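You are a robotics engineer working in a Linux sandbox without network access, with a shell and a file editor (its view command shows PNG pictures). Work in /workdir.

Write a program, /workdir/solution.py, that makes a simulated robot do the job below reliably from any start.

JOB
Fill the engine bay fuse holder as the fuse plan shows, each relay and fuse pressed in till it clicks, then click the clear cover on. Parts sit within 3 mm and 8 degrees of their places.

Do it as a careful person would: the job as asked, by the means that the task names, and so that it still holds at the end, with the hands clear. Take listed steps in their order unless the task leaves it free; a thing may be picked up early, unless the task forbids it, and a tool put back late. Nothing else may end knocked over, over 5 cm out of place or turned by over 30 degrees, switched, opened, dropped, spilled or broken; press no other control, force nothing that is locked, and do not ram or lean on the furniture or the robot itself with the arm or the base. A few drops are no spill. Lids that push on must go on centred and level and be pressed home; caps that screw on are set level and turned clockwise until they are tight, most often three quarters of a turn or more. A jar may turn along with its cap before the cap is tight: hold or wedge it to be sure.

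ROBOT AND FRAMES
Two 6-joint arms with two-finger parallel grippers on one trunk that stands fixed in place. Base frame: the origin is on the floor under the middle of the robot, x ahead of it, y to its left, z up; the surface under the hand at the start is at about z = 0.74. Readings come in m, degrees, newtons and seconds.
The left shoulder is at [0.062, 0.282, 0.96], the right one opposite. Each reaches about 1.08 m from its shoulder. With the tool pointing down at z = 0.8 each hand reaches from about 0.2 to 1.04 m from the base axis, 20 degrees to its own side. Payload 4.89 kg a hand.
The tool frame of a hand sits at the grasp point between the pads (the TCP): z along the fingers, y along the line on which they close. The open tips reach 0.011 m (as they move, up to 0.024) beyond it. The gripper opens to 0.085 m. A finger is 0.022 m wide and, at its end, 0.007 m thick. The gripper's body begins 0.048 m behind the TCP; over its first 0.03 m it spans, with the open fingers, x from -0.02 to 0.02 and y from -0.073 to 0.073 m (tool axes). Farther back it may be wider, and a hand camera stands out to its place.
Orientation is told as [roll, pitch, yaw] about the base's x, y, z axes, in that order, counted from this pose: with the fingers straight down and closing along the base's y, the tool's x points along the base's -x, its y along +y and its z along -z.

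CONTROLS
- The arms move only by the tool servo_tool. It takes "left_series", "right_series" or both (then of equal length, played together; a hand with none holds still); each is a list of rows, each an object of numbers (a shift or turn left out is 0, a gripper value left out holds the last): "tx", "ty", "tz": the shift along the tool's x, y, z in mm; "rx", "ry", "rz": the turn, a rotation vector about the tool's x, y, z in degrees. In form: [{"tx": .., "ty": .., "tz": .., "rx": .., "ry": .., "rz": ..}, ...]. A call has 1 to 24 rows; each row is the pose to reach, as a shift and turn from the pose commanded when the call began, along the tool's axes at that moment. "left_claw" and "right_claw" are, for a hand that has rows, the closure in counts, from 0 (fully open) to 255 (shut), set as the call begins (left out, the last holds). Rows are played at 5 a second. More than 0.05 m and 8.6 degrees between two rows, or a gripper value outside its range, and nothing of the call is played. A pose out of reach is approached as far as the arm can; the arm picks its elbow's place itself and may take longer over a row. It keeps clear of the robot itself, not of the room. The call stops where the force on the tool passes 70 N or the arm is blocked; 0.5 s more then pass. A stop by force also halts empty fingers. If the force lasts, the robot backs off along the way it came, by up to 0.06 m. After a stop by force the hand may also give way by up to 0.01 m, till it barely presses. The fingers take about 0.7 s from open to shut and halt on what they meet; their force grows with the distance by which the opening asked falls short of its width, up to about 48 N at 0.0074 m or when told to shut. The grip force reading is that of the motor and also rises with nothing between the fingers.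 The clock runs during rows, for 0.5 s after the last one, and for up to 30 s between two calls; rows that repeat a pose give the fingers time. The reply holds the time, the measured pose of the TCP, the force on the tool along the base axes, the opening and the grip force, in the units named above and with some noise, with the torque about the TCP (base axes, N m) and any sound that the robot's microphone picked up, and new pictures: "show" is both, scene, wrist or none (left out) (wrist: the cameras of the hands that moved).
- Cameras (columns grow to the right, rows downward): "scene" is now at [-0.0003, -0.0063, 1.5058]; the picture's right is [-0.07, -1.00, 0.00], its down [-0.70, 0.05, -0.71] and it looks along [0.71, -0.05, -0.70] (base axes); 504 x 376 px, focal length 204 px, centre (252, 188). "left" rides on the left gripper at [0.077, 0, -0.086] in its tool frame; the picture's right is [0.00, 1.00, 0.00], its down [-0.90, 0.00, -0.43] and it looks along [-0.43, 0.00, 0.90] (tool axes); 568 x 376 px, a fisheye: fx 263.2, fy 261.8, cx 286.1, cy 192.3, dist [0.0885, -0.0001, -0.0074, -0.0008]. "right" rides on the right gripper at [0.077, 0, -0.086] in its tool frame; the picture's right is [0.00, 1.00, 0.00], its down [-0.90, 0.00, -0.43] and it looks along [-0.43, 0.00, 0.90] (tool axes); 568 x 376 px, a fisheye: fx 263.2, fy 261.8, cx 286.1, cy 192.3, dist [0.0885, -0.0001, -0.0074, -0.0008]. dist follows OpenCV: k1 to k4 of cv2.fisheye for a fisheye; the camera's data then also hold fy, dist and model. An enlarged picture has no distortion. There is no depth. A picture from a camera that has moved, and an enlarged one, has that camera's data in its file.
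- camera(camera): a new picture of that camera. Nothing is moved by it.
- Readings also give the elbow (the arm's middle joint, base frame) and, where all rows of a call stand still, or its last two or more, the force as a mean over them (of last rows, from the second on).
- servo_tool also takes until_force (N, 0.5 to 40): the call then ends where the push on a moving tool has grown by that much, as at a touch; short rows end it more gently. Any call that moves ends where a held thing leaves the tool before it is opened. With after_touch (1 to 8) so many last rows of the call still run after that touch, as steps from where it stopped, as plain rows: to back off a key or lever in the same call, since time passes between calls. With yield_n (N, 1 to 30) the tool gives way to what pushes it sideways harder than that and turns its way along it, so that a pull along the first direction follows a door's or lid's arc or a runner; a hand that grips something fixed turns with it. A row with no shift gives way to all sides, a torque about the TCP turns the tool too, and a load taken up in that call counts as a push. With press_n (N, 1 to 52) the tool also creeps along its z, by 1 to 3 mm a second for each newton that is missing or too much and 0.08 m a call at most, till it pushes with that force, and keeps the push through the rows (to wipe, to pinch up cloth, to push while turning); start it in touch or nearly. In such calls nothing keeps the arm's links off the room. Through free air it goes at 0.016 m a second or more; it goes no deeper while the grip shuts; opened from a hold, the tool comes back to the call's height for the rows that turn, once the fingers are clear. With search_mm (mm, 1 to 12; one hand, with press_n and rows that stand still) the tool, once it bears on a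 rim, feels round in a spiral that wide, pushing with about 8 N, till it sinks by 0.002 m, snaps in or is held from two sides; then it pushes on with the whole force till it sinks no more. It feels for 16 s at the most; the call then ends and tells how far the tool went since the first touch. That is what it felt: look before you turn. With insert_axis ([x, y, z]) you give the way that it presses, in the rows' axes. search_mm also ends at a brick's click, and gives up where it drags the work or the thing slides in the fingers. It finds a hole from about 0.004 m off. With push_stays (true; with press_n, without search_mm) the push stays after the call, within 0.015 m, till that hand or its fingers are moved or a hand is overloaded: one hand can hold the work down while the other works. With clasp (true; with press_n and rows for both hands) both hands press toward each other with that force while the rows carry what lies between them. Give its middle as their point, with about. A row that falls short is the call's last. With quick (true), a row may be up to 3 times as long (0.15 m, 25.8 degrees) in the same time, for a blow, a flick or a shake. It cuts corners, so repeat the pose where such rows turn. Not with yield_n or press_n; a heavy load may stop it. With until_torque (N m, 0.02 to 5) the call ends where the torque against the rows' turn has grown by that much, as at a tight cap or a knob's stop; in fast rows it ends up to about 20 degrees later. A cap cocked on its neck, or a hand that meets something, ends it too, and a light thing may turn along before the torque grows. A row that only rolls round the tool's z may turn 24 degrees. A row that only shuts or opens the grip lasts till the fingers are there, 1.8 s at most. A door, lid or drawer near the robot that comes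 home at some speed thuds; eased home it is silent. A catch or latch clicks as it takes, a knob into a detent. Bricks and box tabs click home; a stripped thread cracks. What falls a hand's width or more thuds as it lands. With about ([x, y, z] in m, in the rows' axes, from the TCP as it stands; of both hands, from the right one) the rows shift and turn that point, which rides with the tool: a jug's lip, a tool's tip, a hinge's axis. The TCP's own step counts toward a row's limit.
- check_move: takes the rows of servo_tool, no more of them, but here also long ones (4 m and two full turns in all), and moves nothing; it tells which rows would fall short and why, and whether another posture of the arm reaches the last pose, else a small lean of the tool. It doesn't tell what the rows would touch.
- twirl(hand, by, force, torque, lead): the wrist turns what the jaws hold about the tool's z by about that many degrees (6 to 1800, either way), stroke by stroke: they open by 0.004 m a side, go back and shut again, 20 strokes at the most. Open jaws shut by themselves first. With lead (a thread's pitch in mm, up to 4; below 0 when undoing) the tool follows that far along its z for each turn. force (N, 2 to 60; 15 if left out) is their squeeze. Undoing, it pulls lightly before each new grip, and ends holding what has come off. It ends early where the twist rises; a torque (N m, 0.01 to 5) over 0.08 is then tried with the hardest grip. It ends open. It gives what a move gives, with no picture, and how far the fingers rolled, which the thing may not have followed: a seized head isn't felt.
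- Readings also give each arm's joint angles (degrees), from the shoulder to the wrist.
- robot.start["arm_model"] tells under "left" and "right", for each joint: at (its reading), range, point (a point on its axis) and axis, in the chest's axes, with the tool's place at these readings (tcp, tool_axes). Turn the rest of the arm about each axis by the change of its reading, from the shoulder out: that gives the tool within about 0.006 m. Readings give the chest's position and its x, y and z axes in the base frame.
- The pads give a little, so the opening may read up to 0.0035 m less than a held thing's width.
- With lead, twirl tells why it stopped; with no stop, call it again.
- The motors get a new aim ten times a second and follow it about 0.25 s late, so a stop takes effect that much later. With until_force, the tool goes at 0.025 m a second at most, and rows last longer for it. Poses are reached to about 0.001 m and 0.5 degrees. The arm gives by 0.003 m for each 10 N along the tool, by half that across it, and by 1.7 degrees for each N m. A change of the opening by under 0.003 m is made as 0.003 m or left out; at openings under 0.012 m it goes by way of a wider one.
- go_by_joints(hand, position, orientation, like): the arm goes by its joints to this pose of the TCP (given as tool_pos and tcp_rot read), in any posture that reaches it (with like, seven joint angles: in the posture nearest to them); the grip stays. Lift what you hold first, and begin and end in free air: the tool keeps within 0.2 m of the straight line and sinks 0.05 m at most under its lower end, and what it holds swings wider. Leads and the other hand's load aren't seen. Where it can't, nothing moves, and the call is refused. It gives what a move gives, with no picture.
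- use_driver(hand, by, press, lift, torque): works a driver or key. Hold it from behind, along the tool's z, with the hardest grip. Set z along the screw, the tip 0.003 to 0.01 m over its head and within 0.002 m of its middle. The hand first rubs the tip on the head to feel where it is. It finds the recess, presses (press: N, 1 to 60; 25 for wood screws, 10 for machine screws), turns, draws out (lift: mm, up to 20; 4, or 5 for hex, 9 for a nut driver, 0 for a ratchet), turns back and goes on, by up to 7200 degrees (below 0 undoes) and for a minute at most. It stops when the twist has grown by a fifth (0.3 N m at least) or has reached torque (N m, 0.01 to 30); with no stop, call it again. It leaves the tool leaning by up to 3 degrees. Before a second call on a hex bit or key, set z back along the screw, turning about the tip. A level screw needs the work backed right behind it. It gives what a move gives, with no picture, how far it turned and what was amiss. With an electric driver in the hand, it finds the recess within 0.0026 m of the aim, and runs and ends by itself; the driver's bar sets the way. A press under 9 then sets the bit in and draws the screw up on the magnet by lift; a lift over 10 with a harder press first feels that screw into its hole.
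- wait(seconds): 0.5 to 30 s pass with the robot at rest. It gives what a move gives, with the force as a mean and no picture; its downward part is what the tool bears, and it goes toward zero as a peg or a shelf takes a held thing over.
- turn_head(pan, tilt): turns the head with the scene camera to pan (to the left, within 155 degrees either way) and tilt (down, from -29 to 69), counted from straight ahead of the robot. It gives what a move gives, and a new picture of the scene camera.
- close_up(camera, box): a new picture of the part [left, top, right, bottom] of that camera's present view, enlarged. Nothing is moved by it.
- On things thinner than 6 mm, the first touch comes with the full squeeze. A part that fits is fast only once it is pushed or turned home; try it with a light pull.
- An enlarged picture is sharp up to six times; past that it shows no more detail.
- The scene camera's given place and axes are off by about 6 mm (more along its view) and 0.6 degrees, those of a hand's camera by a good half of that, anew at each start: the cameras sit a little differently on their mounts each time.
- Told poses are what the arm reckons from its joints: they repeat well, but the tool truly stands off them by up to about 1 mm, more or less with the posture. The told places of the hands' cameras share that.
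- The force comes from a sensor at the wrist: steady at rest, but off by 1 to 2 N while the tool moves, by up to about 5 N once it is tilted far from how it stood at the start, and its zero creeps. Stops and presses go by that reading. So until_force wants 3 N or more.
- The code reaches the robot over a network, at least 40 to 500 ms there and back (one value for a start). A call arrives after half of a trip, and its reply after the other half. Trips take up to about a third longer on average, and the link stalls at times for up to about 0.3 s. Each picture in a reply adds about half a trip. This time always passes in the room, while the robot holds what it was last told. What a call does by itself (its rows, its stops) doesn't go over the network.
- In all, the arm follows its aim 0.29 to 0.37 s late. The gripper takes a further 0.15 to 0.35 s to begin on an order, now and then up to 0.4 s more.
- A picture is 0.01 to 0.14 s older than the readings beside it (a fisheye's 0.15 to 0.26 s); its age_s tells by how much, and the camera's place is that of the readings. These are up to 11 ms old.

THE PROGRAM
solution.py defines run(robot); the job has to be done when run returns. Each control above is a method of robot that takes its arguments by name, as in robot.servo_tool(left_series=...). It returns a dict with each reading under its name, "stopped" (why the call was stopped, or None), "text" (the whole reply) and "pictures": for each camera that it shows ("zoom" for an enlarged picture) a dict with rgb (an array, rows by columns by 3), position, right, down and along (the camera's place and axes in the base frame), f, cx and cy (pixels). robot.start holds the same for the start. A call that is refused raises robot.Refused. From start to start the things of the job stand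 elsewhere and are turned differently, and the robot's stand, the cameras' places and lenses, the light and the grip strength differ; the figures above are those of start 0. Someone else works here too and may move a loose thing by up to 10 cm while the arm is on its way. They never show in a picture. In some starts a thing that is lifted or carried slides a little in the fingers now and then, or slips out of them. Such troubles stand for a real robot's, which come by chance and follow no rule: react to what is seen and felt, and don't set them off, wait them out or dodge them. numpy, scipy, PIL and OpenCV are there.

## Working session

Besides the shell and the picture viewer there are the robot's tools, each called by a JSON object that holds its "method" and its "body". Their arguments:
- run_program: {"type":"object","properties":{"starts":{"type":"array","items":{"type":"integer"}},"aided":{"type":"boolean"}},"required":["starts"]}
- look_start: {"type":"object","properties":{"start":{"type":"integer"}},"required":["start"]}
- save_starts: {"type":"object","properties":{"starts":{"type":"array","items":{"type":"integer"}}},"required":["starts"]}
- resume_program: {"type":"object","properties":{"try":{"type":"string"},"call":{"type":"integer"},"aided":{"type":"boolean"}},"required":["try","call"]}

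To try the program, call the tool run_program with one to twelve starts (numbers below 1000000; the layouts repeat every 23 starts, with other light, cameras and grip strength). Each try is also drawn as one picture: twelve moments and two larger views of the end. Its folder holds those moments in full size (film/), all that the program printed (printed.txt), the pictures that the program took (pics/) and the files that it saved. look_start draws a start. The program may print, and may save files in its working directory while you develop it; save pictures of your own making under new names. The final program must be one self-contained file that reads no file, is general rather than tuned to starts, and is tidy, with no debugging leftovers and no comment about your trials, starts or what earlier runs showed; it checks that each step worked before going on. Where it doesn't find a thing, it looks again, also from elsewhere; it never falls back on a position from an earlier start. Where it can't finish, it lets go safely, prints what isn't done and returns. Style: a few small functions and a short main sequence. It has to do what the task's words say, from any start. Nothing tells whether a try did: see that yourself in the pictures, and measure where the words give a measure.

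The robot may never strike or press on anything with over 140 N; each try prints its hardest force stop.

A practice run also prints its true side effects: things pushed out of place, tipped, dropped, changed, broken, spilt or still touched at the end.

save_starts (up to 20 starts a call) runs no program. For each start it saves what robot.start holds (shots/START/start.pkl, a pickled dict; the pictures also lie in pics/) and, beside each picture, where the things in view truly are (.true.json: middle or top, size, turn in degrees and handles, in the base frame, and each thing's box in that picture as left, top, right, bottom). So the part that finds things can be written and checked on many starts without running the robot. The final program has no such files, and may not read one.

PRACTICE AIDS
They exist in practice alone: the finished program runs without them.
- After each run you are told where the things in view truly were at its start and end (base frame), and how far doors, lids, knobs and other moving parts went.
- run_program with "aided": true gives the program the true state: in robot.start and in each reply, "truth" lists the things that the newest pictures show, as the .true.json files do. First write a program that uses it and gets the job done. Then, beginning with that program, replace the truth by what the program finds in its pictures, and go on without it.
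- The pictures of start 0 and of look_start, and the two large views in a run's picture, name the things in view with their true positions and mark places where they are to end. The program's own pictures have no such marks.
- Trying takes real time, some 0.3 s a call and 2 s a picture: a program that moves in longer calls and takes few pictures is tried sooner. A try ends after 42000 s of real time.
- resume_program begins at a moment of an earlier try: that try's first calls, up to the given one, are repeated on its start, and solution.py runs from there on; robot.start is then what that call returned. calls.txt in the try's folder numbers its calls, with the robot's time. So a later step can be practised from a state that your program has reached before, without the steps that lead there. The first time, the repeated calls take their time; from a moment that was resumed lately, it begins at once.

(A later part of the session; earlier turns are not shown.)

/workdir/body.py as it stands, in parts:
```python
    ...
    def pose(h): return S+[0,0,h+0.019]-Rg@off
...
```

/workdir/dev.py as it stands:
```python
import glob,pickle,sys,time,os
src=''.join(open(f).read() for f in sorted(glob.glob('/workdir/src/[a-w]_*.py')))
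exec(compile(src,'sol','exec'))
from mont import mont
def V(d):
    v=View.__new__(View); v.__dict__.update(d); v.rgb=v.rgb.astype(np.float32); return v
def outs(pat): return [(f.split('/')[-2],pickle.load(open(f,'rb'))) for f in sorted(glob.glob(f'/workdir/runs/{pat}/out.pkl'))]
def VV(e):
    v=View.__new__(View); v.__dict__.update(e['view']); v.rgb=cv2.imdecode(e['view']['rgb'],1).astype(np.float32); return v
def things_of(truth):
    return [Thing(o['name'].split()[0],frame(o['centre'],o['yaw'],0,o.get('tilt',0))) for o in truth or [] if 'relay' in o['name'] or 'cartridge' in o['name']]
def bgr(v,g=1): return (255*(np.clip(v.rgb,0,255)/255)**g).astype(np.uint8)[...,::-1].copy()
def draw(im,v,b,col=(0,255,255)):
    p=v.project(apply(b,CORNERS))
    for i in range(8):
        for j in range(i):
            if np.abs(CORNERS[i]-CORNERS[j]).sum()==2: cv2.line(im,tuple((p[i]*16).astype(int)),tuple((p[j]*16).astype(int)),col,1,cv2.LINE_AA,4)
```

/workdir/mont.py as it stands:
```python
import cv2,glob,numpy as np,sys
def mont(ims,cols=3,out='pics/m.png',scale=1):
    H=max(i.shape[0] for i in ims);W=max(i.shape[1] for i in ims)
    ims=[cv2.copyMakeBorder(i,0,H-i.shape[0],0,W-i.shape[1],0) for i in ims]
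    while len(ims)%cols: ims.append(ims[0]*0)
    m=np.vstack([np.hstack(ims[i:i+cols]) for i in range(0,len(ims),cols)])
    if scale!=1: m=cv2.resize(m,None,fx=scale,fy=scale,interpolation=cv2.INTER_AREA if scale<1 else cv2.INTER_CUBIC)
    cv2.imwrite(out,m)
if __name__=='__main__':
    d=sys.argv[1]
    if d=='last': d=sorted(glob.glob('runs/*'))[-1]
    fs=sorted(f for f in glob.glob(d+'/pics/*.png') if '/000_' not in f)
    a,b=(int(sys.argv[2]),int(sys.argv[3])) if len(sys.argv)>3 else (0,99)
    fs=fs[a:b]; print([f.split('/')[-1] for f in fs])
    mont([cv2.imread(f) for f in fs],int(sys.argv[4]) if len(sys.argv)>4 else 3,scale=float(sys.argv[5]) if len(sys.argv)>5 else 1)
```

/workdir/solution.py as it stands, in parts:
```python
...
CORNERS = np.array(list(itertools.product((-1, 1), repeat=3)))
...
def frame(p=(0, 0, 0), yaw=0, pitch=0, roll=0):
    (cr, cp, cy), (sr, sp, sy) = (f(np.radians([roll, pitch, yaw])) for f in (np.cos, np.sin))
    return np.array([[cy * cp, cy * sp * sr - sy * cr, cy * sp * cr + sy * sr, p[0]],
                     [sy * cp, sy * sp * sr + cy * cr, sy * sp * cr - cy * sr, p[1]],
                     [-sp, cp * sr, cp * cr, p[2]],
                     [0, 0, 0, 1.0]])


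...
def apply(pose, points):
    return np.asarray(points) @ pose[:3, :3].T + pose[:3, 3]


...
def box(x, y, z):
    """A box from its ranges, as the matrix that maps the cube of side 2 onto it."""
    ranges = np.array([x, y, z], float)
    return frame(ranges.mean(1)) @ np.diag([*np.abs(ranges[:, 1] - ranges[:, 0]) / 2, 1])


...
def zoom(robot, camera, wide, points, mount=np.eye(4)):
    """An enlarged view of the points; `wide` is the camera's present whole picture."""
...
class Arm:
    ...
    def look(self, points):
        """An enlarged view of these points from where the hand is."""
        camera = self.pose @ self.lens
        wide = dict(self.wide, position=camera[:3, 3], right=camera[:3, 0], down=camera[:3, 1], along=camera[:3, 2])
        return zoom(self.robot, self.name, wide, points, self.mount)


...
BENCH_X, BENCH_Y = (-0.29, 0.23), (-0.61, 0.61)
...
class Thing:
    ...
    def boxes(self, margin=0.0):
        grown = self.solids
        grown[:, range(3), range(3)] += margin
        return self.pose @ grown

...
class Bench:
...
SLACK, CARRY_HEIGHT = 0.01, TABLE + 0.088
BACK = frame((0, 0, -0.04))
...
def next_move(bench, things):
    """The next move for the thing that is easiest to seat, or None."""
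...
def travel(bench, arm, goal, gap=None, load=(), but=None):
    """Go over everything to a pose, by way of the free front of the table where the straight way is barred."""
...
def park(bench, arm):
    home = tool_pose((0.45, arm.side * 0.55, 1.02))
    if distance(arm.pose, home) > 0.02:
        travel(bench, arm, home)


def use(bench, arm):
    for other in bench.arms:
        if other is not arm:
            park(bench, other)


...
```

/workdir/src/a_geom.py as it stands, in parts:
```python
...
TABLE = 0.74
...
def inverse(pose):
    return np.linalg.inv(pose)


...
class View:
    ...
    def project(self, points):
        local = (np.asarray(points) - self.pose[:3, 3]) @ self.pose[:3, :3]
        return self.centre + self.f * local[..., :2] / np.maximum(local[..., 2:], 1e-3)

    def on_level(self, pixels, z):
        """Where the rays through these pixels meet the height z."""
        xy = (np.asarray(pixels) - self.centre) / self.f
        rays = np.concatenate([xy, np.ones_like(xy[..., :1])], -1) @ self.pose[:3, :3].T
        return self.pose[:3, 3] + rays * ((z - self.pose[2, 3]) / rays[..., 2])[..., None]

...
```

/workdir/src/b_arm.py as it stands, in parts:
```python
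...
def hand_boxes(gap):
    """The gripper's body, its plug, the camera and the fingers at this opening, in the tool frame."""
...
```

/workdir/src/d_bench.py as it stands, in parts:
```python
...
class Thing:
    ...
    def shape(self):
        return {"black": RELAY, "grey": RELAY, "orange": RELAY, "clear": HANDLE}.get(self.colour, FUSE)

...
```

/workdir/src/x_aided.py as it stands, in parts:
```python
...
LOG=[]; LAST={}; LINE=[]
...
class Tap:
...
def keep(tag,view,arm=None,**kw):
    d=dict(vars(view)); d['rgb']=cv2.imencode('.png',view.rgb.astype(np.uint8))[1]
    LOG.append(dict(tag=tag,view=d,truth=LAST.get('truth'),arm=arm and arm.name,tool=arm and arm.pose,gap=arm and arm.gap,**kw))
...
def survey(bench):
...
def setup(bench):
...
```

View /workdir/pics/m.png

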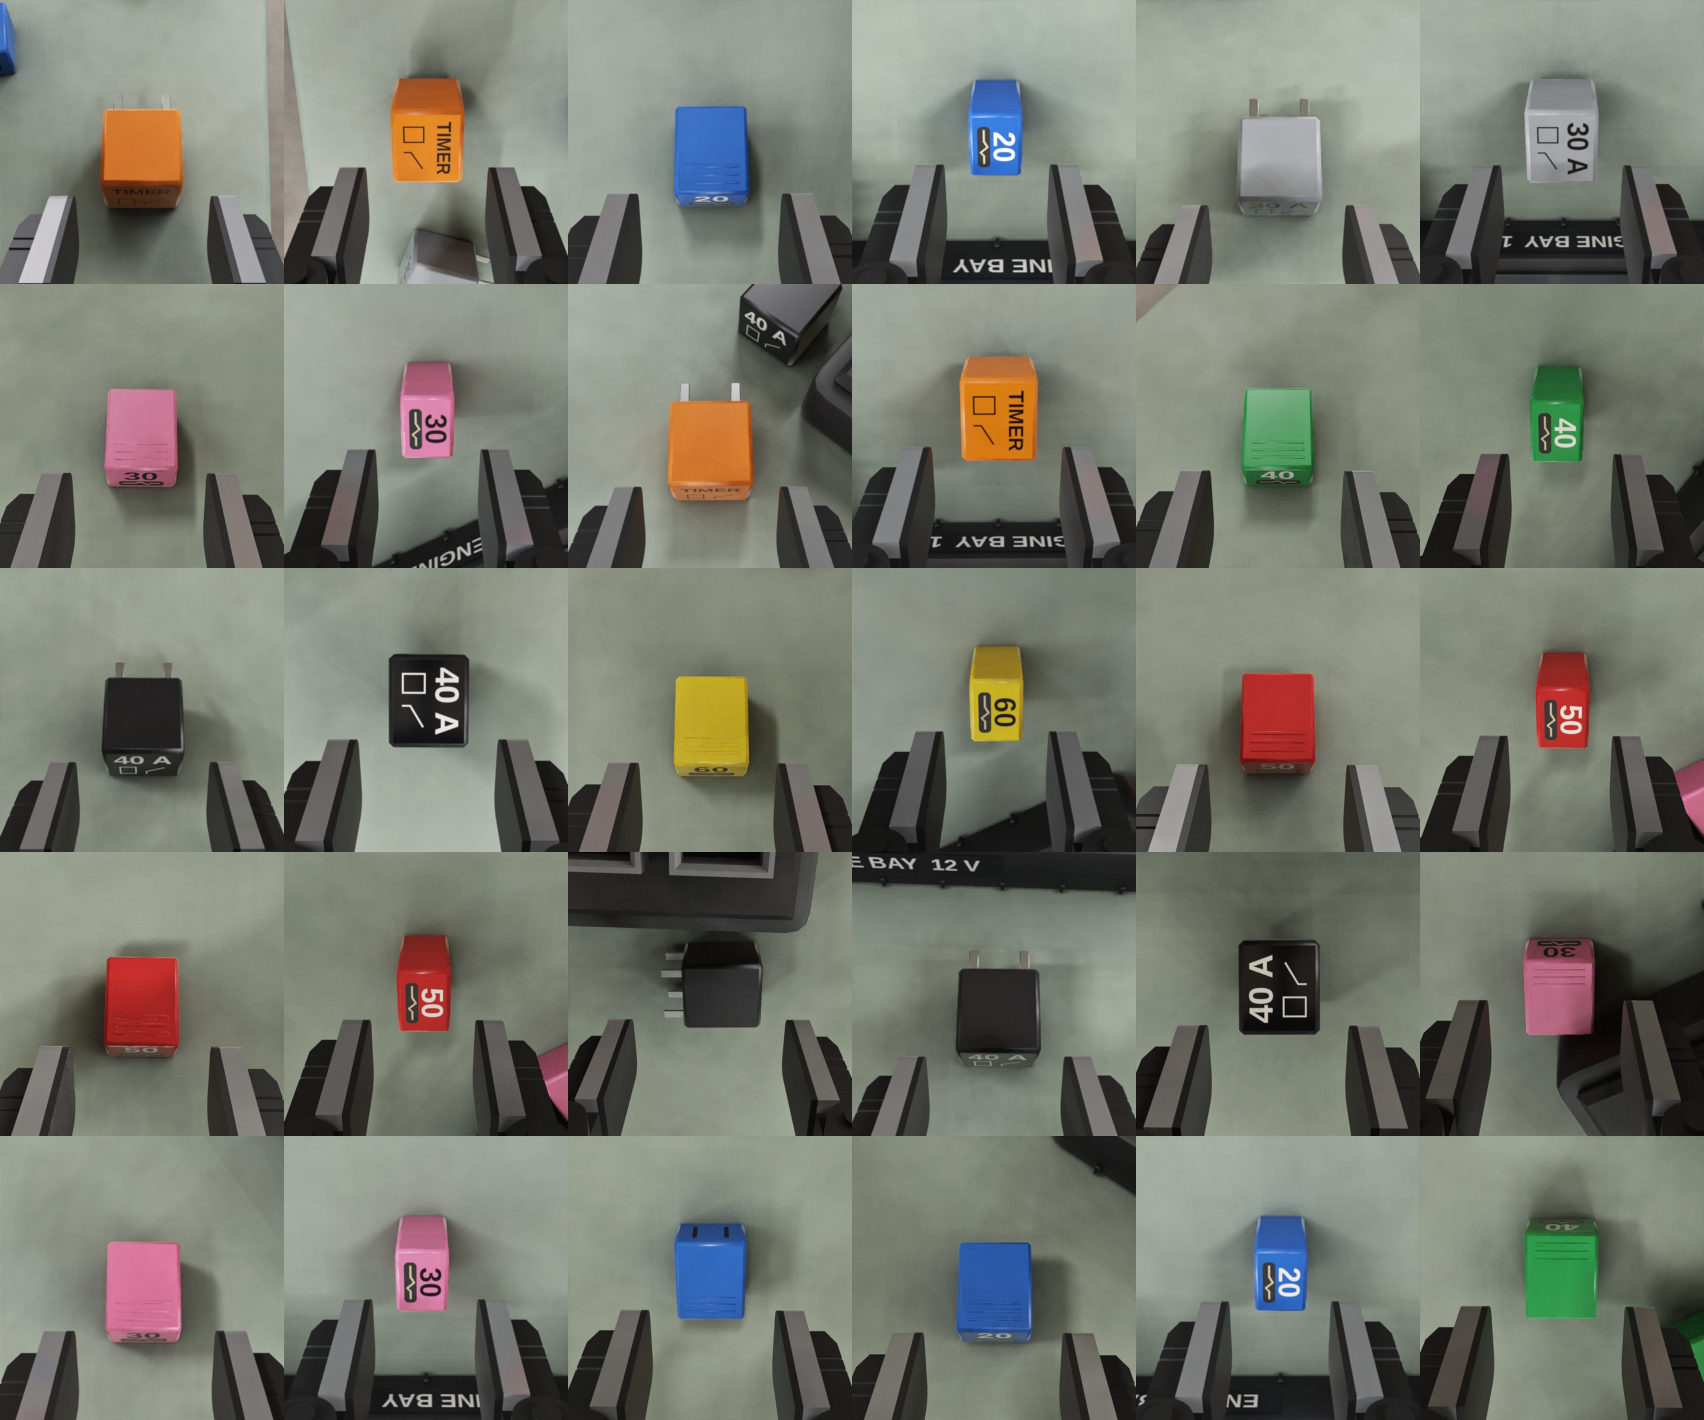

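```bash
cd /workdir && cat > src/y_collect.py <<'E'
def run(robot):
    bench=Bench(Tap(robot))
    try:
        setup(bench)
        for a in bench.arms: park(bench,a)
        wide=robot.start['pictures']['scene']
        wide=bench.robot.camera(camera='scene')['pictures']['scene']
        keep('table',zoom(bench.robot,'scene',wide,apply(bench.holder@box(BENCH_X,BENCH_Y,(0,0.1)),CORNERS)))
        keep('half',zoom(bench.robot,'scene',wide,apply(bench.holder@box((-0.25,0.3),(-0.61,0),(0,0.1)),CORNERS)))
        survey(bench)
        rng=np.random.default_rng(int(abs(bench.holder[1,3])*1e4))
        pool=[t for t in bench.loose if t.colour in('grey','black')]
        rest=[t for t in bench.loose if t not in pool]
        pool+=[rest[i] for i in rng.permutation(len(rest))[:5]]
        for t in sorted(pool,key=lambda t:t.pose[1,3]):
            if t.pose[0,3]>0.8 and t.pose[1,3]<bench.holder[1,3]: continue
            true=t.pose
            if rng.random()<0.4: t.pose=t.pose@frame(pitch=180)
            m=next_move(bench,[t])
            if m:
                try:
                    use(bench,m.arm); travel(bench,m.arm,t.pose@m.grip@BACK,m.width+SLACK)
                    keep('inspect',m.arm.look(apply(t.boxes(0.022)[0],CORNERS)),m.arm,colour=t.colour,pose=t.pose)
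                except Blocked as e: print(e)
            else: print('no move',t,t.pose[:2,3])
            t.pose=true
        LOG.append(dict(tag='bench',holder=bench.holder,card=bench.card,arms={a.name:(a.mount,a.holder) for a in bench.arms}))
    finally: pickle.dump(LOG,open('out.pkl','wb'))
E
cat src/[a-w]_*.py src/x_aided.py src/y_collect.py > solution.py
```

```text
(no output)
```

{"method": "run_program", "body": {"starts": [1,2,3,4,5,6], "aided": true}}

```text
start 1: the program ran to its end; ended at 183 s after 70 calls; force stops 0; side effects: none; picture: runs/015_start1/film.png
truly, at the start (base frame, m): black cube relay middle [0.738, -0.293, 0.752], turned 159.0 degrees; black cube relay middle [0.695, -0.121, 0.752], turned -46.0 degrees; grey cube relay middle [0.648, 0.004, 0.752], turned -130.0 degrees; orange cube relay middle [0.728, -0.201, 0.752], turned -72.0 degrees; grey cube relay middle [0.715, -0.052, 0.752], turned -29.0 degrees; orange cube relay middle [0.72, -0.414, 0.752], turned 4.0 degrees; red cartridge fuse middle [0.76, 0.141, 0.748], turned 128.0 degrees; green cartridge fuse middle [1.021, 0.127, 0.748], turned 95.0 degrees; blue cartridge fuse middle [0.801, 0.222, 0.748], turned -68.0 degrees; yellow cartridge fuse middle [0.86, 0.25, 0.748], turned -170.0 degrees; pink cartridge fuse middle [0.766, 0.419, 0.748], turned -73.0 degrees; blue cartridge fuse middle [0.795, 0.316, 0.748], turned -37.0 degrees; green cartridge fuse middle [0.709, 0.528, 0.748], turned -114.0 degrees; pink cartridge fuse middle [1.042, 0.23, 0.748], turned 65.0 degrees; red cartridge fuse middle [0.748, 0.058, 0.748], turned 158.0 degrees; yellow cartridge fuse middle [0.674, 0.405, 0.748], turned 151.0 degrees
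truly, at the end (base frame, m): black cube relay middle [0.738, -0.293, 0.752], turned 159.0 degrees; black cube relay middle [0.695, -0.121, 0.752], turned -46.0 degrees; grey cube relay middle [0.648, 0.004, 0.752], turned -130.0 degrees; orange cube relay middle [0.728, -0.201, 0.752], turned -72.0 degrees; grey cube relay middle [0.715, -0.052, 0.752], turned -29.0 degrees; orange cube relay middle [0.72, -0.414, 0.752], turned 4.0 degrees; red cartridge fuse middle [0.76, 0.141, 0.748], turned 128.0 degrees; green cartridge fuse middle [1.021, 0.127, 0.748], turned 95.0 degrees; blue cartridge fuse middle [0.801, 0.222, 0.748], turned -68.0 degrees; yellow cartridge fuse middle [0.86, 0.25, 0.748], turned -170.0 degrees; pink cartridge fuse middle [0.766, 0.419, 0.748], turned -73.0 degrees; blue cartridge fuse middle [0.795, 0.316, 0.748], turned -37.0 degrees; green cartridge fuse middle [0.709, 0.528, 0.748], turned -114.0 degrees; pink cartridge fuse middle [1.042, 0.23, 0.748], turned 65.0 degrees; red cartridge fuse middle [0.748, 0.058, 0.748], turned 158.0 degrees; yellow cartridge fuse middle [0.674, 0.405, 0.748], turned 151.0 degrees
left [0.8639 0.0303 0.7413] 0.15 0.32
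right [0.8631 0.03   0.7399] 0.2 0.32
survey 16

start 2: the program ran to its end; ended at 224 s after 73 calls; force stops 0; side effects: none; picture: runs/015_start2/film.png
truly, at the start (base frame, m): black cube relay middle [0.702, -0.3, 0.752], turned -135.0 degrees; black cube relay middle [0.7, -0.018, 0.752], turned 170.0 degrees; grey cube relay middle [0.669, -0.231, 0.752], turned 163.0 degrees; orange cube relay middle [0.718, -0.149, 0.752], turned 5.0 degrees; grey cube relay middle [0.643, -0.021, 0.752], turned -122.0 degrees; orange cube relay middle [0.61, -0.312, 0.752], turned 143.0 degrees; red cartridge fuse middle [0.812, 0.308, 0.748], turned -64.0 degrees; green cartridge fuse middle [0.809, 0.186, 0.748], turned 27.0 degrees; blue cartridge fuse middle [0.963, 0.334, 0.748], turned -179.0 degrees; yellow cartridge fuse middle [0.758, 0.052, 0.748], turned 143.0 degrees; pink cartridge fuse middle [0.687, 0.058, 0.748], turned -153.0 degrees; blue cartridge fuse middle [0.763, 0.1, 0.748], turned 80.0 degrees; green cartridge fuse middle [0.694, 0.187, 0.748], turned 112.0 degrees; pink cartridge fuse middle [0.864, 0.238, 0.748], turned 91.0 degrees; red cartridge fuse middle [0.699, 0.537, 0.748], turned 79.0 degrees; yellow cartridge fuse middle [0.657, 0.11, 0.748], turned -75.0 degrees
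truly, at the end (base frame, m): black cube relay middle [0.701, -0.354, 0.752], turned -135.0 degrees; black cube relay middle [0.7, -0.018, 0.752], turned 170.0 degrees; grey cube relay middle [0.669, -0.231, 0.752], turned 163.0 degrees; orange cube relay middle [0.718, -0.149, 0.752], turned 5.0 degrees; grey cube relay middle [0.643, -0.021, 0.752], turned -122.0 degrees; orange cube relay middle [0.61, -0.312, 0.752], turned 143.0 degrees; red cartridge fuse middle [0.812, 0.308, 0.748], turned -64.0 degrees; green cartridge fuse middle [0.809, 0.186, 0.748], turned 27.0 degrees; blue cartridge fuse middle [0.963, 0.334, 0.748], turned -179.0 degrees; yellow cartridge fuse middle [0.758, 0.052, 0.748], turned 143.0 degrees; pink cartridge fuse middle [0.687, 0.058, 0.748], turned -153.0 degrees; blue cartridge fuse middle [0.763, 0.1, 0.748], turned 80.0 degrees; green cartridge fuse middle [0.694, 0.187, 0.748], turned 112.0 degrees; pink cartridge fuse middle [0.864, 0.238, 0.748], turned 91.0 degrees; red cartridge fuse middle [0.699, 0.537, 0.748], turned 79.0 degrees; yellow cartridge fuse middle [0.657, 0.11, 0.748], turned -75.0 degrees
left [0.8643 0.03   0.7411] -0.1 0.25
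right [0.8641 0.0304 0.7411] -0.15 0.39
survey 16

start 3: the program ran to its end; ended at 177 s after 69 calls; force stops 0; side effects: none; picture: runs/015_start3/film.png
truly, at the start (base frame, m): black cube relay middle [0.696, 0.078, 0.752], turned -61.0 degrees; black cube relay middle [0.676, -0.113, 0.752], turned -90.0 degrees; grey cube relay middle [0.634, 0.007, 0.752], turned -121.0 degrees; orange cube relay middle [0.727, -0.251, 0.752], turned -64.0 degrees; grey cube relay middle [0.845, -0.407, 0.752], turned -108.0 degrees; orange cube relay middle [0.765, -0.022, 0.752], turned -163.0 degrees; red cartridge fuse middle [0.708, 0.259, 0.748], turned 127.0 degrees; green cartridge fuse middle [1.027, 0.455, 0.748], turned 130.0 degrees; blue cartridge fuse middle [0.952, 0.554, 0.748], turned -174.0 degrees; yellow cartridge fuse middle [0.87, 0.445, 0.748], turned -81.0 degrees; pink cartridge fuse middle [0.679, 0.436, 0.748], turned -97.0 degrees; blue cartridge fuse middle [0.875, 0.345, 0.748], turned 113.0 degrees; green cartridge fuse middle [0.987, 0.179, 0.748], turned -161.0 degrees; pink cartridge fuse middle [0.662, 0.498, 0.748], turned -76.0 degrees; red cartridge fuse middle [0.74, 0.171, 0.748], turned -124.0 degrees; yellow cartridge fuse middle [0.644, 0.126, 0.748], turned 86.0 degrees
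truly, at the end (base frame, m): black cube relay middle [0.696, 0.078, 0.752], turned -61.0 degrees; black cube relay middle [0.676, -0.113, 0.752], turned -90.0 degrees; grey cube relay middle [0.634, 0.007, 0.752], turned -121.0 degrees; orange cube relay middle [0.727, -0.251, 0.752], turned -64.0 degrees; grey cube relay middle [0.845, -0.407, 0.752], turned -108.0 degrees; orange cube relay middle [0.765, -0.022, 0.752], turned -163.0 degrees; red cartridge fuse middle [0.708, 0.259, 0.748], turned 127.0 degrees; green cartridge fuse middle [1.027, 0.455, 0.748], turned 130.0 degrees; blue cartridge fuse middle [0.952, 0.554, 0.748], turned -174.0 degrees; yellow cartridge fuse middle [0.87, 0.445, 0.748], turned -81.0 degrees; pink cartridge fuse middle [0.679, 0.436, 0.748], turned -97.0 degrees; blue cartridge fuse middle [0.875, 0.345, 0.748], turned 113.0 degrees; green cartridge fuse middle [0.987, 0.179, 0.748], turned -161.0 degrees; pink cartridge fuse middle [0.662, 0.498, 0.748], turned -76.0 degrees; red cartridge fuse middle [0.74, 0.171, 0.748], turned -124.0 degrees; yellow cartridge fuse middle [0.644, 0.126, 0.748], turned 86.0 degrees
left [0.8635 0.0806 0.7413] 0.0 0.32
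right [0.8645 0.08   0.7404] -0.21 0.31
survey 16

start 4: the program ran to its end; ended at 191 s after 69 calls; force stops 0; side effects: none; picture: runs/015_start4/film.png
truly, at the start (base frame, m): black cube relay middle [0.695, -0.575, 0.752], turned 162.0 degrees; black cube relay middle [0.627, -0.354, 0.752], turned 142.0 degrees; grey cube relay middle [0.732, -0.324, 0.752], turned -15.0 degrees; orange cube relay middle [0.808, -0.25, 0.752], turned 111.0 degrees; grey cube relay middle [0.717, -0.165, 0.752], turned 179.0 degrees; orange cube relay middle [0.704, -0.409, 0.752], turned -129.0 degrees; red cartridge fuse middle [0.965, 0.1, 0.748], turned 49.0 degrees; green cartridge fuse middle [0.673, -0.05, 0.748], turned 66.0 degrees; blue cartridge fuse middle [0.768, 0.118, 0.748], turned 27.0 degrees; yellow cartridge fuse middle [0.913, 0.08, 0.748], turned 133.0 degrees; pink cartridge fuse middle [0.701, 0.027, 0.748], turned -59.0 degrees; blue cartridge fuse middle [0.764, 0.05, 0.748], turned -99.0 degrees; green cartridge fuse middle [0.736, -0.077, 0.748], turned -71.0 degrees; pink cartridge fuse middle [0.9, 0.151, 0.748], turned -69.0 degrees; red cartridge fuse middle [0.923, 0.301, 0.748], turned -162.0 degrees; yellow cartridge fuse middle [0.633, -0.002, 0.748], turned 89.0 degrees
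truly, at the end (base frame, m): black cube relay middle [0.695, -0.575, 0.752], turned 162.0 degrees; black cube relay middle [0.627, -0.354, 0.752], turned 142.0 degrees; grey cube relay middle [0.732, -0.324, 0.752], turned -15.0 degrees; orange cube relay middle [0.808, -0.25, 0.752], turned 111.0 degrees; grey cube relay middle [0.717, -0.165, 0.752], turned 179.0 degrees; orange cube relay middle [0.704, -0.409, 0.752], turned -129.0 degrees; red cartridge fuse middle [0.965, 0.1, 0.748], turned 49.0 degrees; green cartridge fuse middle [0.673, -0.05, 0.748], turned 66.0 degrees; blue cartridge fuse middle [0.768, 0.118, 0.748], turned 27.0 degrees; yellow cartridge fuse middle [0.913, 0.08, 0.748], turned 133.0 degrees; pink cartridge fuse middle [0.701, 0.027, 0.748], turned -59.0 degrees; blue cartridge fuse middle [0.764, 0.05, 0.748], turned -99.0 degrees; green cartridge fuse middle [0.736, -0.077, 0.748], turned -71.0 degrees; pink cartridge fuse middle [0.9, 0.151, 0.748], turned -69.0 degrees; red cartridge fuse middle [0.923, 0.301, 0.748], turned -162.0 degrees; yellow cartridge fuse middle [0.633, -0.002, 0.748], turned 89.0 degrees
left [ 0.8643 -0.0698  0.7411] 0.03 0.31
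right [ 0.8645 -0.0701  0.7416] -0.06 0.32
survey 16

start 5: the program ran to its end; ended at 187 s after 70 calls; force stops 0; side effects: none; picture: runs/015_start5/film.png
truly, at the start (base frame, m): black cube relay middle [0.676, -0.23, 0.752], turned -129.0 degrees; black cube relay middle [0.705, -0.403, 0.752], turned 96.0 degrees; grey cube relay middle [0.739, -0.198, 0.752], turned 4.0 degrees; orange cube relay middle [0.678, 0.091, 0.752], turned 128.0 degrees; grey cube relay middle [0.857, -0.38, 0.752], turned 11.0 degrees; orange cube relay middle [0.694, -0.034, 0.752], turned 103.0 degrees; red cartridge fuse middle [0.992, 0.242, 0.748], turned 128.0 degrees; green cartridge fuse middle [0.761, 0.402, 0.748], turned 27.0 degrees; blue cartridge fuse middle [0.706, 0.503, 0.748], turned 177.0 degrees; yellow cartridge fuse middle [0.692, 0.342, 0.748], turned 156.0 degrees; pink cartridge fuse middle [0.74, 0.162, 0.748], turned 17.0 degrees; blue cartridge fuse middle [0.741, 0.303, 0.748], turned -9.0 degrees; green cartridge fuse middle [0.695, 0.289, 0.748], turned -108.0 degrees; pink cartridge fuse middle [0.651, 0.014, 0.748], turned -87.0 degrees; red cartridge fuse middle [0.755, 0.007, 0.748], turned -126.0 degrees; yellow cartridge fuse middle [0.656, 0.241, 0.748], turned -31.0 degrees
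truly, at the end (base frame, m): black cube relay middle [0.652, -0.172, 0.752], turned -131.0 degrees; black cube relay middle [0.705, -0.403, 0.752], turned 96.0 degrees; grey cube relay middle [0.739, -0.198, 0.752], turned 4.0 degrees; orange cube relay middle [0.678, 0.091, 0.752], turned 128.0 degrees; grey cube relay middle [0.857, -0.38, 0.752], turned 11.0 degrees; orange cube relay middle [0.694, -0.034, 0.752], turned 103.0 degrees; red cartridge fuse middle [0.992, 0.242, 0.748], turned 128.0 degrees; green cartridge fuse middle [0.761, 0.402, 0.748], turned 27.0 degrees; blue cartridge fuse middle [0.706, 0.503, 0.748], turned 177.0 degrees; yellow cartridge fuse middle [0.692, 0.342, 0.748], turned 156.0 degrees; pink cartridge fuse middle [0.74, 0.162, 0.748], turned 17.0 degrees; blue cartridge fuse middle [0.741, 0.303, 0.748], turned -9.0 degrees; green cartridge fuse middle [0.695, 0.289, 0.748], turned -108.0 degrees; pink cartridge fuse middle [0.651, 0.014, 0.748], turned -87.0 degrees; red cartridge fuse middle [0.755, 0.007, 0.748], turned -126.0 degrees; yellow cartridge fuse middle [0.656, 0.241, 0.748], turned -31.0 degrees
left [0.8636 0.08   0.7413] 0.22 0.28
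right [0.8638 0.0798 0.7407] 0.21 0.26
survey 16

start 6: the program ran to its end; ended at 162 s after 66 calls; force stops 0; side effects: none; picture: runs/015_start6/film.png
truly, at the start (base frame, m): black cube relay middle [0.929, -0.173, 0.752], turned -99.0 degrees; black cube relay middle [0.756, -0.15, 0.752], turned -156.0 degrees; grey cube relay middle [0.696, -0.048, 0.752], turned -179.0 degrees; orange cube relay middle [0.752, -0.03, 0.752], turned -178.0 degrees; grey cube relay middle [0.68, -0.227, 0.752], turned 36.0 degrees; orange cube relay middle [0.747, -0.454, 0.752], turned 108.0 degrees; red cartridge fuse middle [0.753, 0.352, 0.748], turned 105.0 degrees; green cartridge fuse middle [0.919, 0.196, 0.748], turned -148.0 degrees; blue cartridge fuse middle [0.717, 0.059, 0.748], turned -28.0 degrees; yellow cartridge fuse middle [0.744, 0.43, 0.748], turned -35.0 degrees; pink cartridge fuse middle [0.681, 0.287, 0.748], turned -165.0 degrees; blue cartridge fuse middle [0.805, 0.384, 0.748], turned 147.0 degrees; green cartridge fuse middle [0.663, 0.206, 0.748], turned -179.0 degrees; pink cartridge fuse middle [0.842, 0.546, 0.748], turned -21.0 degrees; red cartridge fuse middle [0.905, 0.418, 0.748], turned 42.0 degrees; yellow cartridge fuse middle [0.783, 0.187, 0.748], turned 129.0 degrees
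truly, at the end (base frame, m): black cube relay middle [0.929, -0.173, 0.752], turned -99.0 degrees; black cube relay middle [0.756, -0.15, 0.752], turned -156.0 degrees; grey cube relay middle [0.696, -0.048, 0.752], turned -179.0 degrees; orange cube relay middle [0.752, -0.03, 0.752], turned -178.0 degrees; grey cube relay middle [0.68, -0.227, 0.752], turned 36.0 degrees; orange cube relay middle [0.747, -0.454, 0.752], turned 108.0 degrees; red cartridge fuse middle [0.753, 0.352, 0.748], turned 105.0 degrees; green cartridge fuse middle [0.919, 0.196, 0.748], turned -148.0 degrees; blue cartridge fuse middle [0.717, 0.059, 0.748], turned -28.0 degrees; yellow cartridge fuse middle [0.744, 0.43, 0.748], turned -35.0 degrees; pink cartridge fuse middle [0.681, 0.287, 0.748], turned -165.0 degrees; blue cartridge fuse middle [0.805, 0.384, 0.748], turned 147.0 degrees; green cartridge fuse middle [0.663, 0.206, 0.748], turned -179.0 degrees; pink cartridge fuse middle [0.842, 0.546, 0.748], turned -21.0 degrees; red cartridge fuse middle [0.905, 0.418, 0.748], turned 42.0 degrees; yellow cartridge fuse middle [0.783, 0.187, 0.748], turned 129.0 degrees
left [0.8639 0.0657 0.7407] 0.27 0.32
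right [0.8636 0.0663 0.7398] 0.28 0.32
survey 16
```

```bash
cd /workdir; ls -l --time-style=full-iso runs/015*/out.pkl
```

```text
-rw-r--r-- 1 agent agent 11171659 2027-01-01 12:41:25.512728706 +0000 runs/015_start1/out.pkl
-rw-r--r-- 1 agent agent 10997939 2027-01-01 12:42:25.332730892 +0000 runs/015_start2/out.pkl
-rw-r--r-- 1 agent agent  9396428 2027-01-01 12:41:34.761654100 +0000 runs/015_start3/out.pkl
-rw-r--r-- 1 agent agent 11188466 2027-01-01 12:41:43.944729380 +0000 runs/015_start4/out.pkl
-rw-r--r-- 1 agent agent 10322620 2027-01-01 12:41:42.200729316 +0000 runs/015_start5/out.pkl
-rw-r--r-- 1 agent agent 11574642 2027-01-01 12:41:36.680729114 +0000 runs/015_start6/out.pkl
```

```bash
cd /workdir && cat > t_col.py <<'E'
from dev import *
import collections
S=collections.defaultdict(list); TB=[]
def hull(v,b,shape):
    m=np.zeros(shape,np.uint8); cv2.fillConvexPoly(m,cv2.convexHull(v.project(apply(b,CORNERS)).round().astype(np.int32)),1); return m>0
for n,L in outs('01[25]*'):
    H=[e for e in L if e['tag']=='bench']; H=H[0]['holder'] if H else frame((0.864,-0.07,TABLE))
    for e in L:
        if e['tag'] not in('survey','inspect'): continue
        v=VV(e); sh=v.rgb.shape[:2]
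        lg=np.log(cv2.GaussianBlur(v.rgb,(0,0),1.0)+8)
        pix=np.stack(np.meshgrid(np.arange(sh[1]),np.arange(sh[0])),-1)
        w=apply(inverse(H),v.on_level(pix,TABLE))
        ok=(w[...,0]>-0.28)&(w[...,0]<0.1)&(np.abs(w[...,1])<0.6)&~hull(v,H@box((-.09,.12),(-.15,.15),(0,.06)),sh)
        for b in e['tool']@hand_boxes(round(e['gap'],3))[4:]: ok&=~hull(v,b,sh)
        if ok.sum()<5000: ok=np.ones(sh,bool)
        tb=np.median(lg[ok],0); TB.append((n,e['arm'],np.exp(tb)-8))
        f=lg-tb
        f=np.stack([f[...,0]-f[...,1],f[...,2]-f[...,1],f.mean(2)],-1)
        for t in things_of(e['truth']):
            if t.pose[2,3]>0.77 or t.pose[2,3]<0.7: continue
            b=t.pose@box(*[(-s/2+0.002,s/2-0.002) for s in t.shape.size[:2]],(-t.shape.size[2]/2+t.shape.pins+0.002,t.shape.size[2]/2-0.002))
            m=hull(v,b,sh)
            ok&=~hull(v,t.boxes(0.002)[0],sh)
            c=v.project(t.pose[:3,3])
            if c.min()>25 and c.max()<480 and m.sum()>100: S[t.colour].append(np.r_[np.percentile(f[m],[10,50,90],axis=0).T.ravel()])
        if e['tag']=='inspect': S['table'].append(np.percentile(f[ok],[3,50,97],axis=0).T.ravel())
np.set_printoptions(precision=2,suppress=True,linewidth=160)
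for k,a in S.items():
    a=np.array(a); print(k,len(a)); print('  lo ',np.percentile(a,3,0)); print('  med',np.median(a,0)); print('  hi ',np.percentile(a,97,0))
d=collections.defaultdict(list)
for n,a,t in TB: d[n[4:],a[0]].append(t)
for k,t in d.items(): print(k,np.median(t,0).round(),end='; ')
E
python t_col.py
```

```text
green 34
  lo  [-1.07 -1.02 -0.97 -0.58 -0.56 -0.55 -0.86 -0.55 -0.52]
  med [-1.02 -0.97 -0.7  -0.56 -0.55 -0.41 -0.56 -0.48 -0.4 ]
  hi  [-0.86 -0.77  0.05 -0.49 -0.48  0.04 -0.41 -0.36  0.11]
pink 29
  lo  [ 0.1   0.49  0.52  0.08  0.3   0.32 -0.84 -0.11  0.05]
  med [0.52 0.56 0.58 0.3  0.34 0.34 0.   0.11 0.13]
  hi  [0.59 0.61 0.7  0.33 0.35 0.36 0.11 0.14 0.18]
red 28
  lo  [ 0.09  1.19  1.3   0.    0.04  0.06 -0.85 -0.7  -0.59]
  med [ 1.09  1.36  1.39  0.04  0.06  0.08 -0.68 -0.64 -0.52]
  hi  [ 1.31  1.42  1.46  0.07  0.08  0.09 -0.59 -0.53  0.27]
yellow 31
  lo  [ 0.12  0.14  0.15 -1.36 -1.33 -1.18 -0.82 -0.24 -0.18]
  med [ 0.15  0.16  0.18 -1.27 -1.21 -0.98 -0.19 -0.14 -0.1 ]
  hi  [ 0.2   0.21  0.24 -1.18 -1.1  -0.09 -0.12 -0.1  -0.05]
blue 35
  lo  [-0.68 -0.65 -0.55  0.07  0.59  0.63 -0.69 -0.43 -0.39]
  med [-0.64 -0.6  -0.37  0.58  0.67  0.68 -0.47 -0.39 -0.33]
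  hi  [-0.55 -0.48  0.05  0.68  0.7   0.72 -0.33 -0.23  0.2 ]
orange 22
  lo  [ 0.44  0.5   0.52 -1.26 -1.12 -0.87 -1.27 -0.42 -0.33]
  med [ 0.49  0.52  0.56 -0.98 -0.95 -0.61 -0.4  -0.34 -0.27]
  hi  [ 0.54  0.6   0.63 -0.79 -0.73 -0.32 -0.31 -0.27 -0.2 ]
grey 38
  lo  [ 0.    0.02  0.03  0.01  0.08  0.08 -0.95 -0.03  0.05]
  med [ 0.03  0.03  0.04  0.08  0.1   0.1  -0.17  0.05  0.08]
  hi  [0.04 0.04 0.05 0.11 0.11 0.12 0.08 0.2  0.25]
black 33
  lo  [-0.02  0.05  0.06 -0.04  0.06  0.08 -1.72 -1.33 -1.18]
  med [ 0.03  0.06  0.08  0.03  0.08  0.1  -1.28 -1.15 -0.91]
  hi  [ 0.06  0.1   0.12  0.06  0.1   0.12 -1.14 -0.55  0.3 ]
table 89
  lo  [-0.1  -0.08 -0.03 -0.07 -0.03 -0.02 -0.87  0.    0.07]
  med [-0.02 -0.    0.01 -0.03  0.    0.02 -0.34  0.01  0.11]
  hi  [ 0.01  0.04  0.11 -0.01  0.04  0.08 -0.15  0.05  0.23]
('start0', 'l') [139. 146. 129.]; ('start0', 'r') [153. 158. 148.]; ('start1', 'l') [139. 137. 117.]; ('start1', 'r') [160. 172. 157.]; ('start2', 'l') [146. 153. 134.]; ('start2', 'r') [151. 158. 139.]; ('start3', 'l') [162. 165. 144.]; ('start3', 'r') [127. 140. 128.]; ('start4', 'l') [124. 132. 121.]; ('start4', 'r') [144. 151. 138.]; ('start5', 'l') [150. 161. 146.]; ('start5', 'r') [141. 153. 138.]; ('start6', 'l') [138. 146. 134.]; ('start6', 'r') [142. 156. 145.]; 
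```

```bash
cd /workdir && python - <<'E'
from dev import *
ims=[]
for n,L in outs('015_start[2346]'):
    sv=[e for e in L if e['tag']=='survey']
    ims+=[bgr(VV(sv[i])) for i in (0,1,3,4,5,7)]
mont(ims,6,scale=0.55)
E
```

```text
(no output)
```

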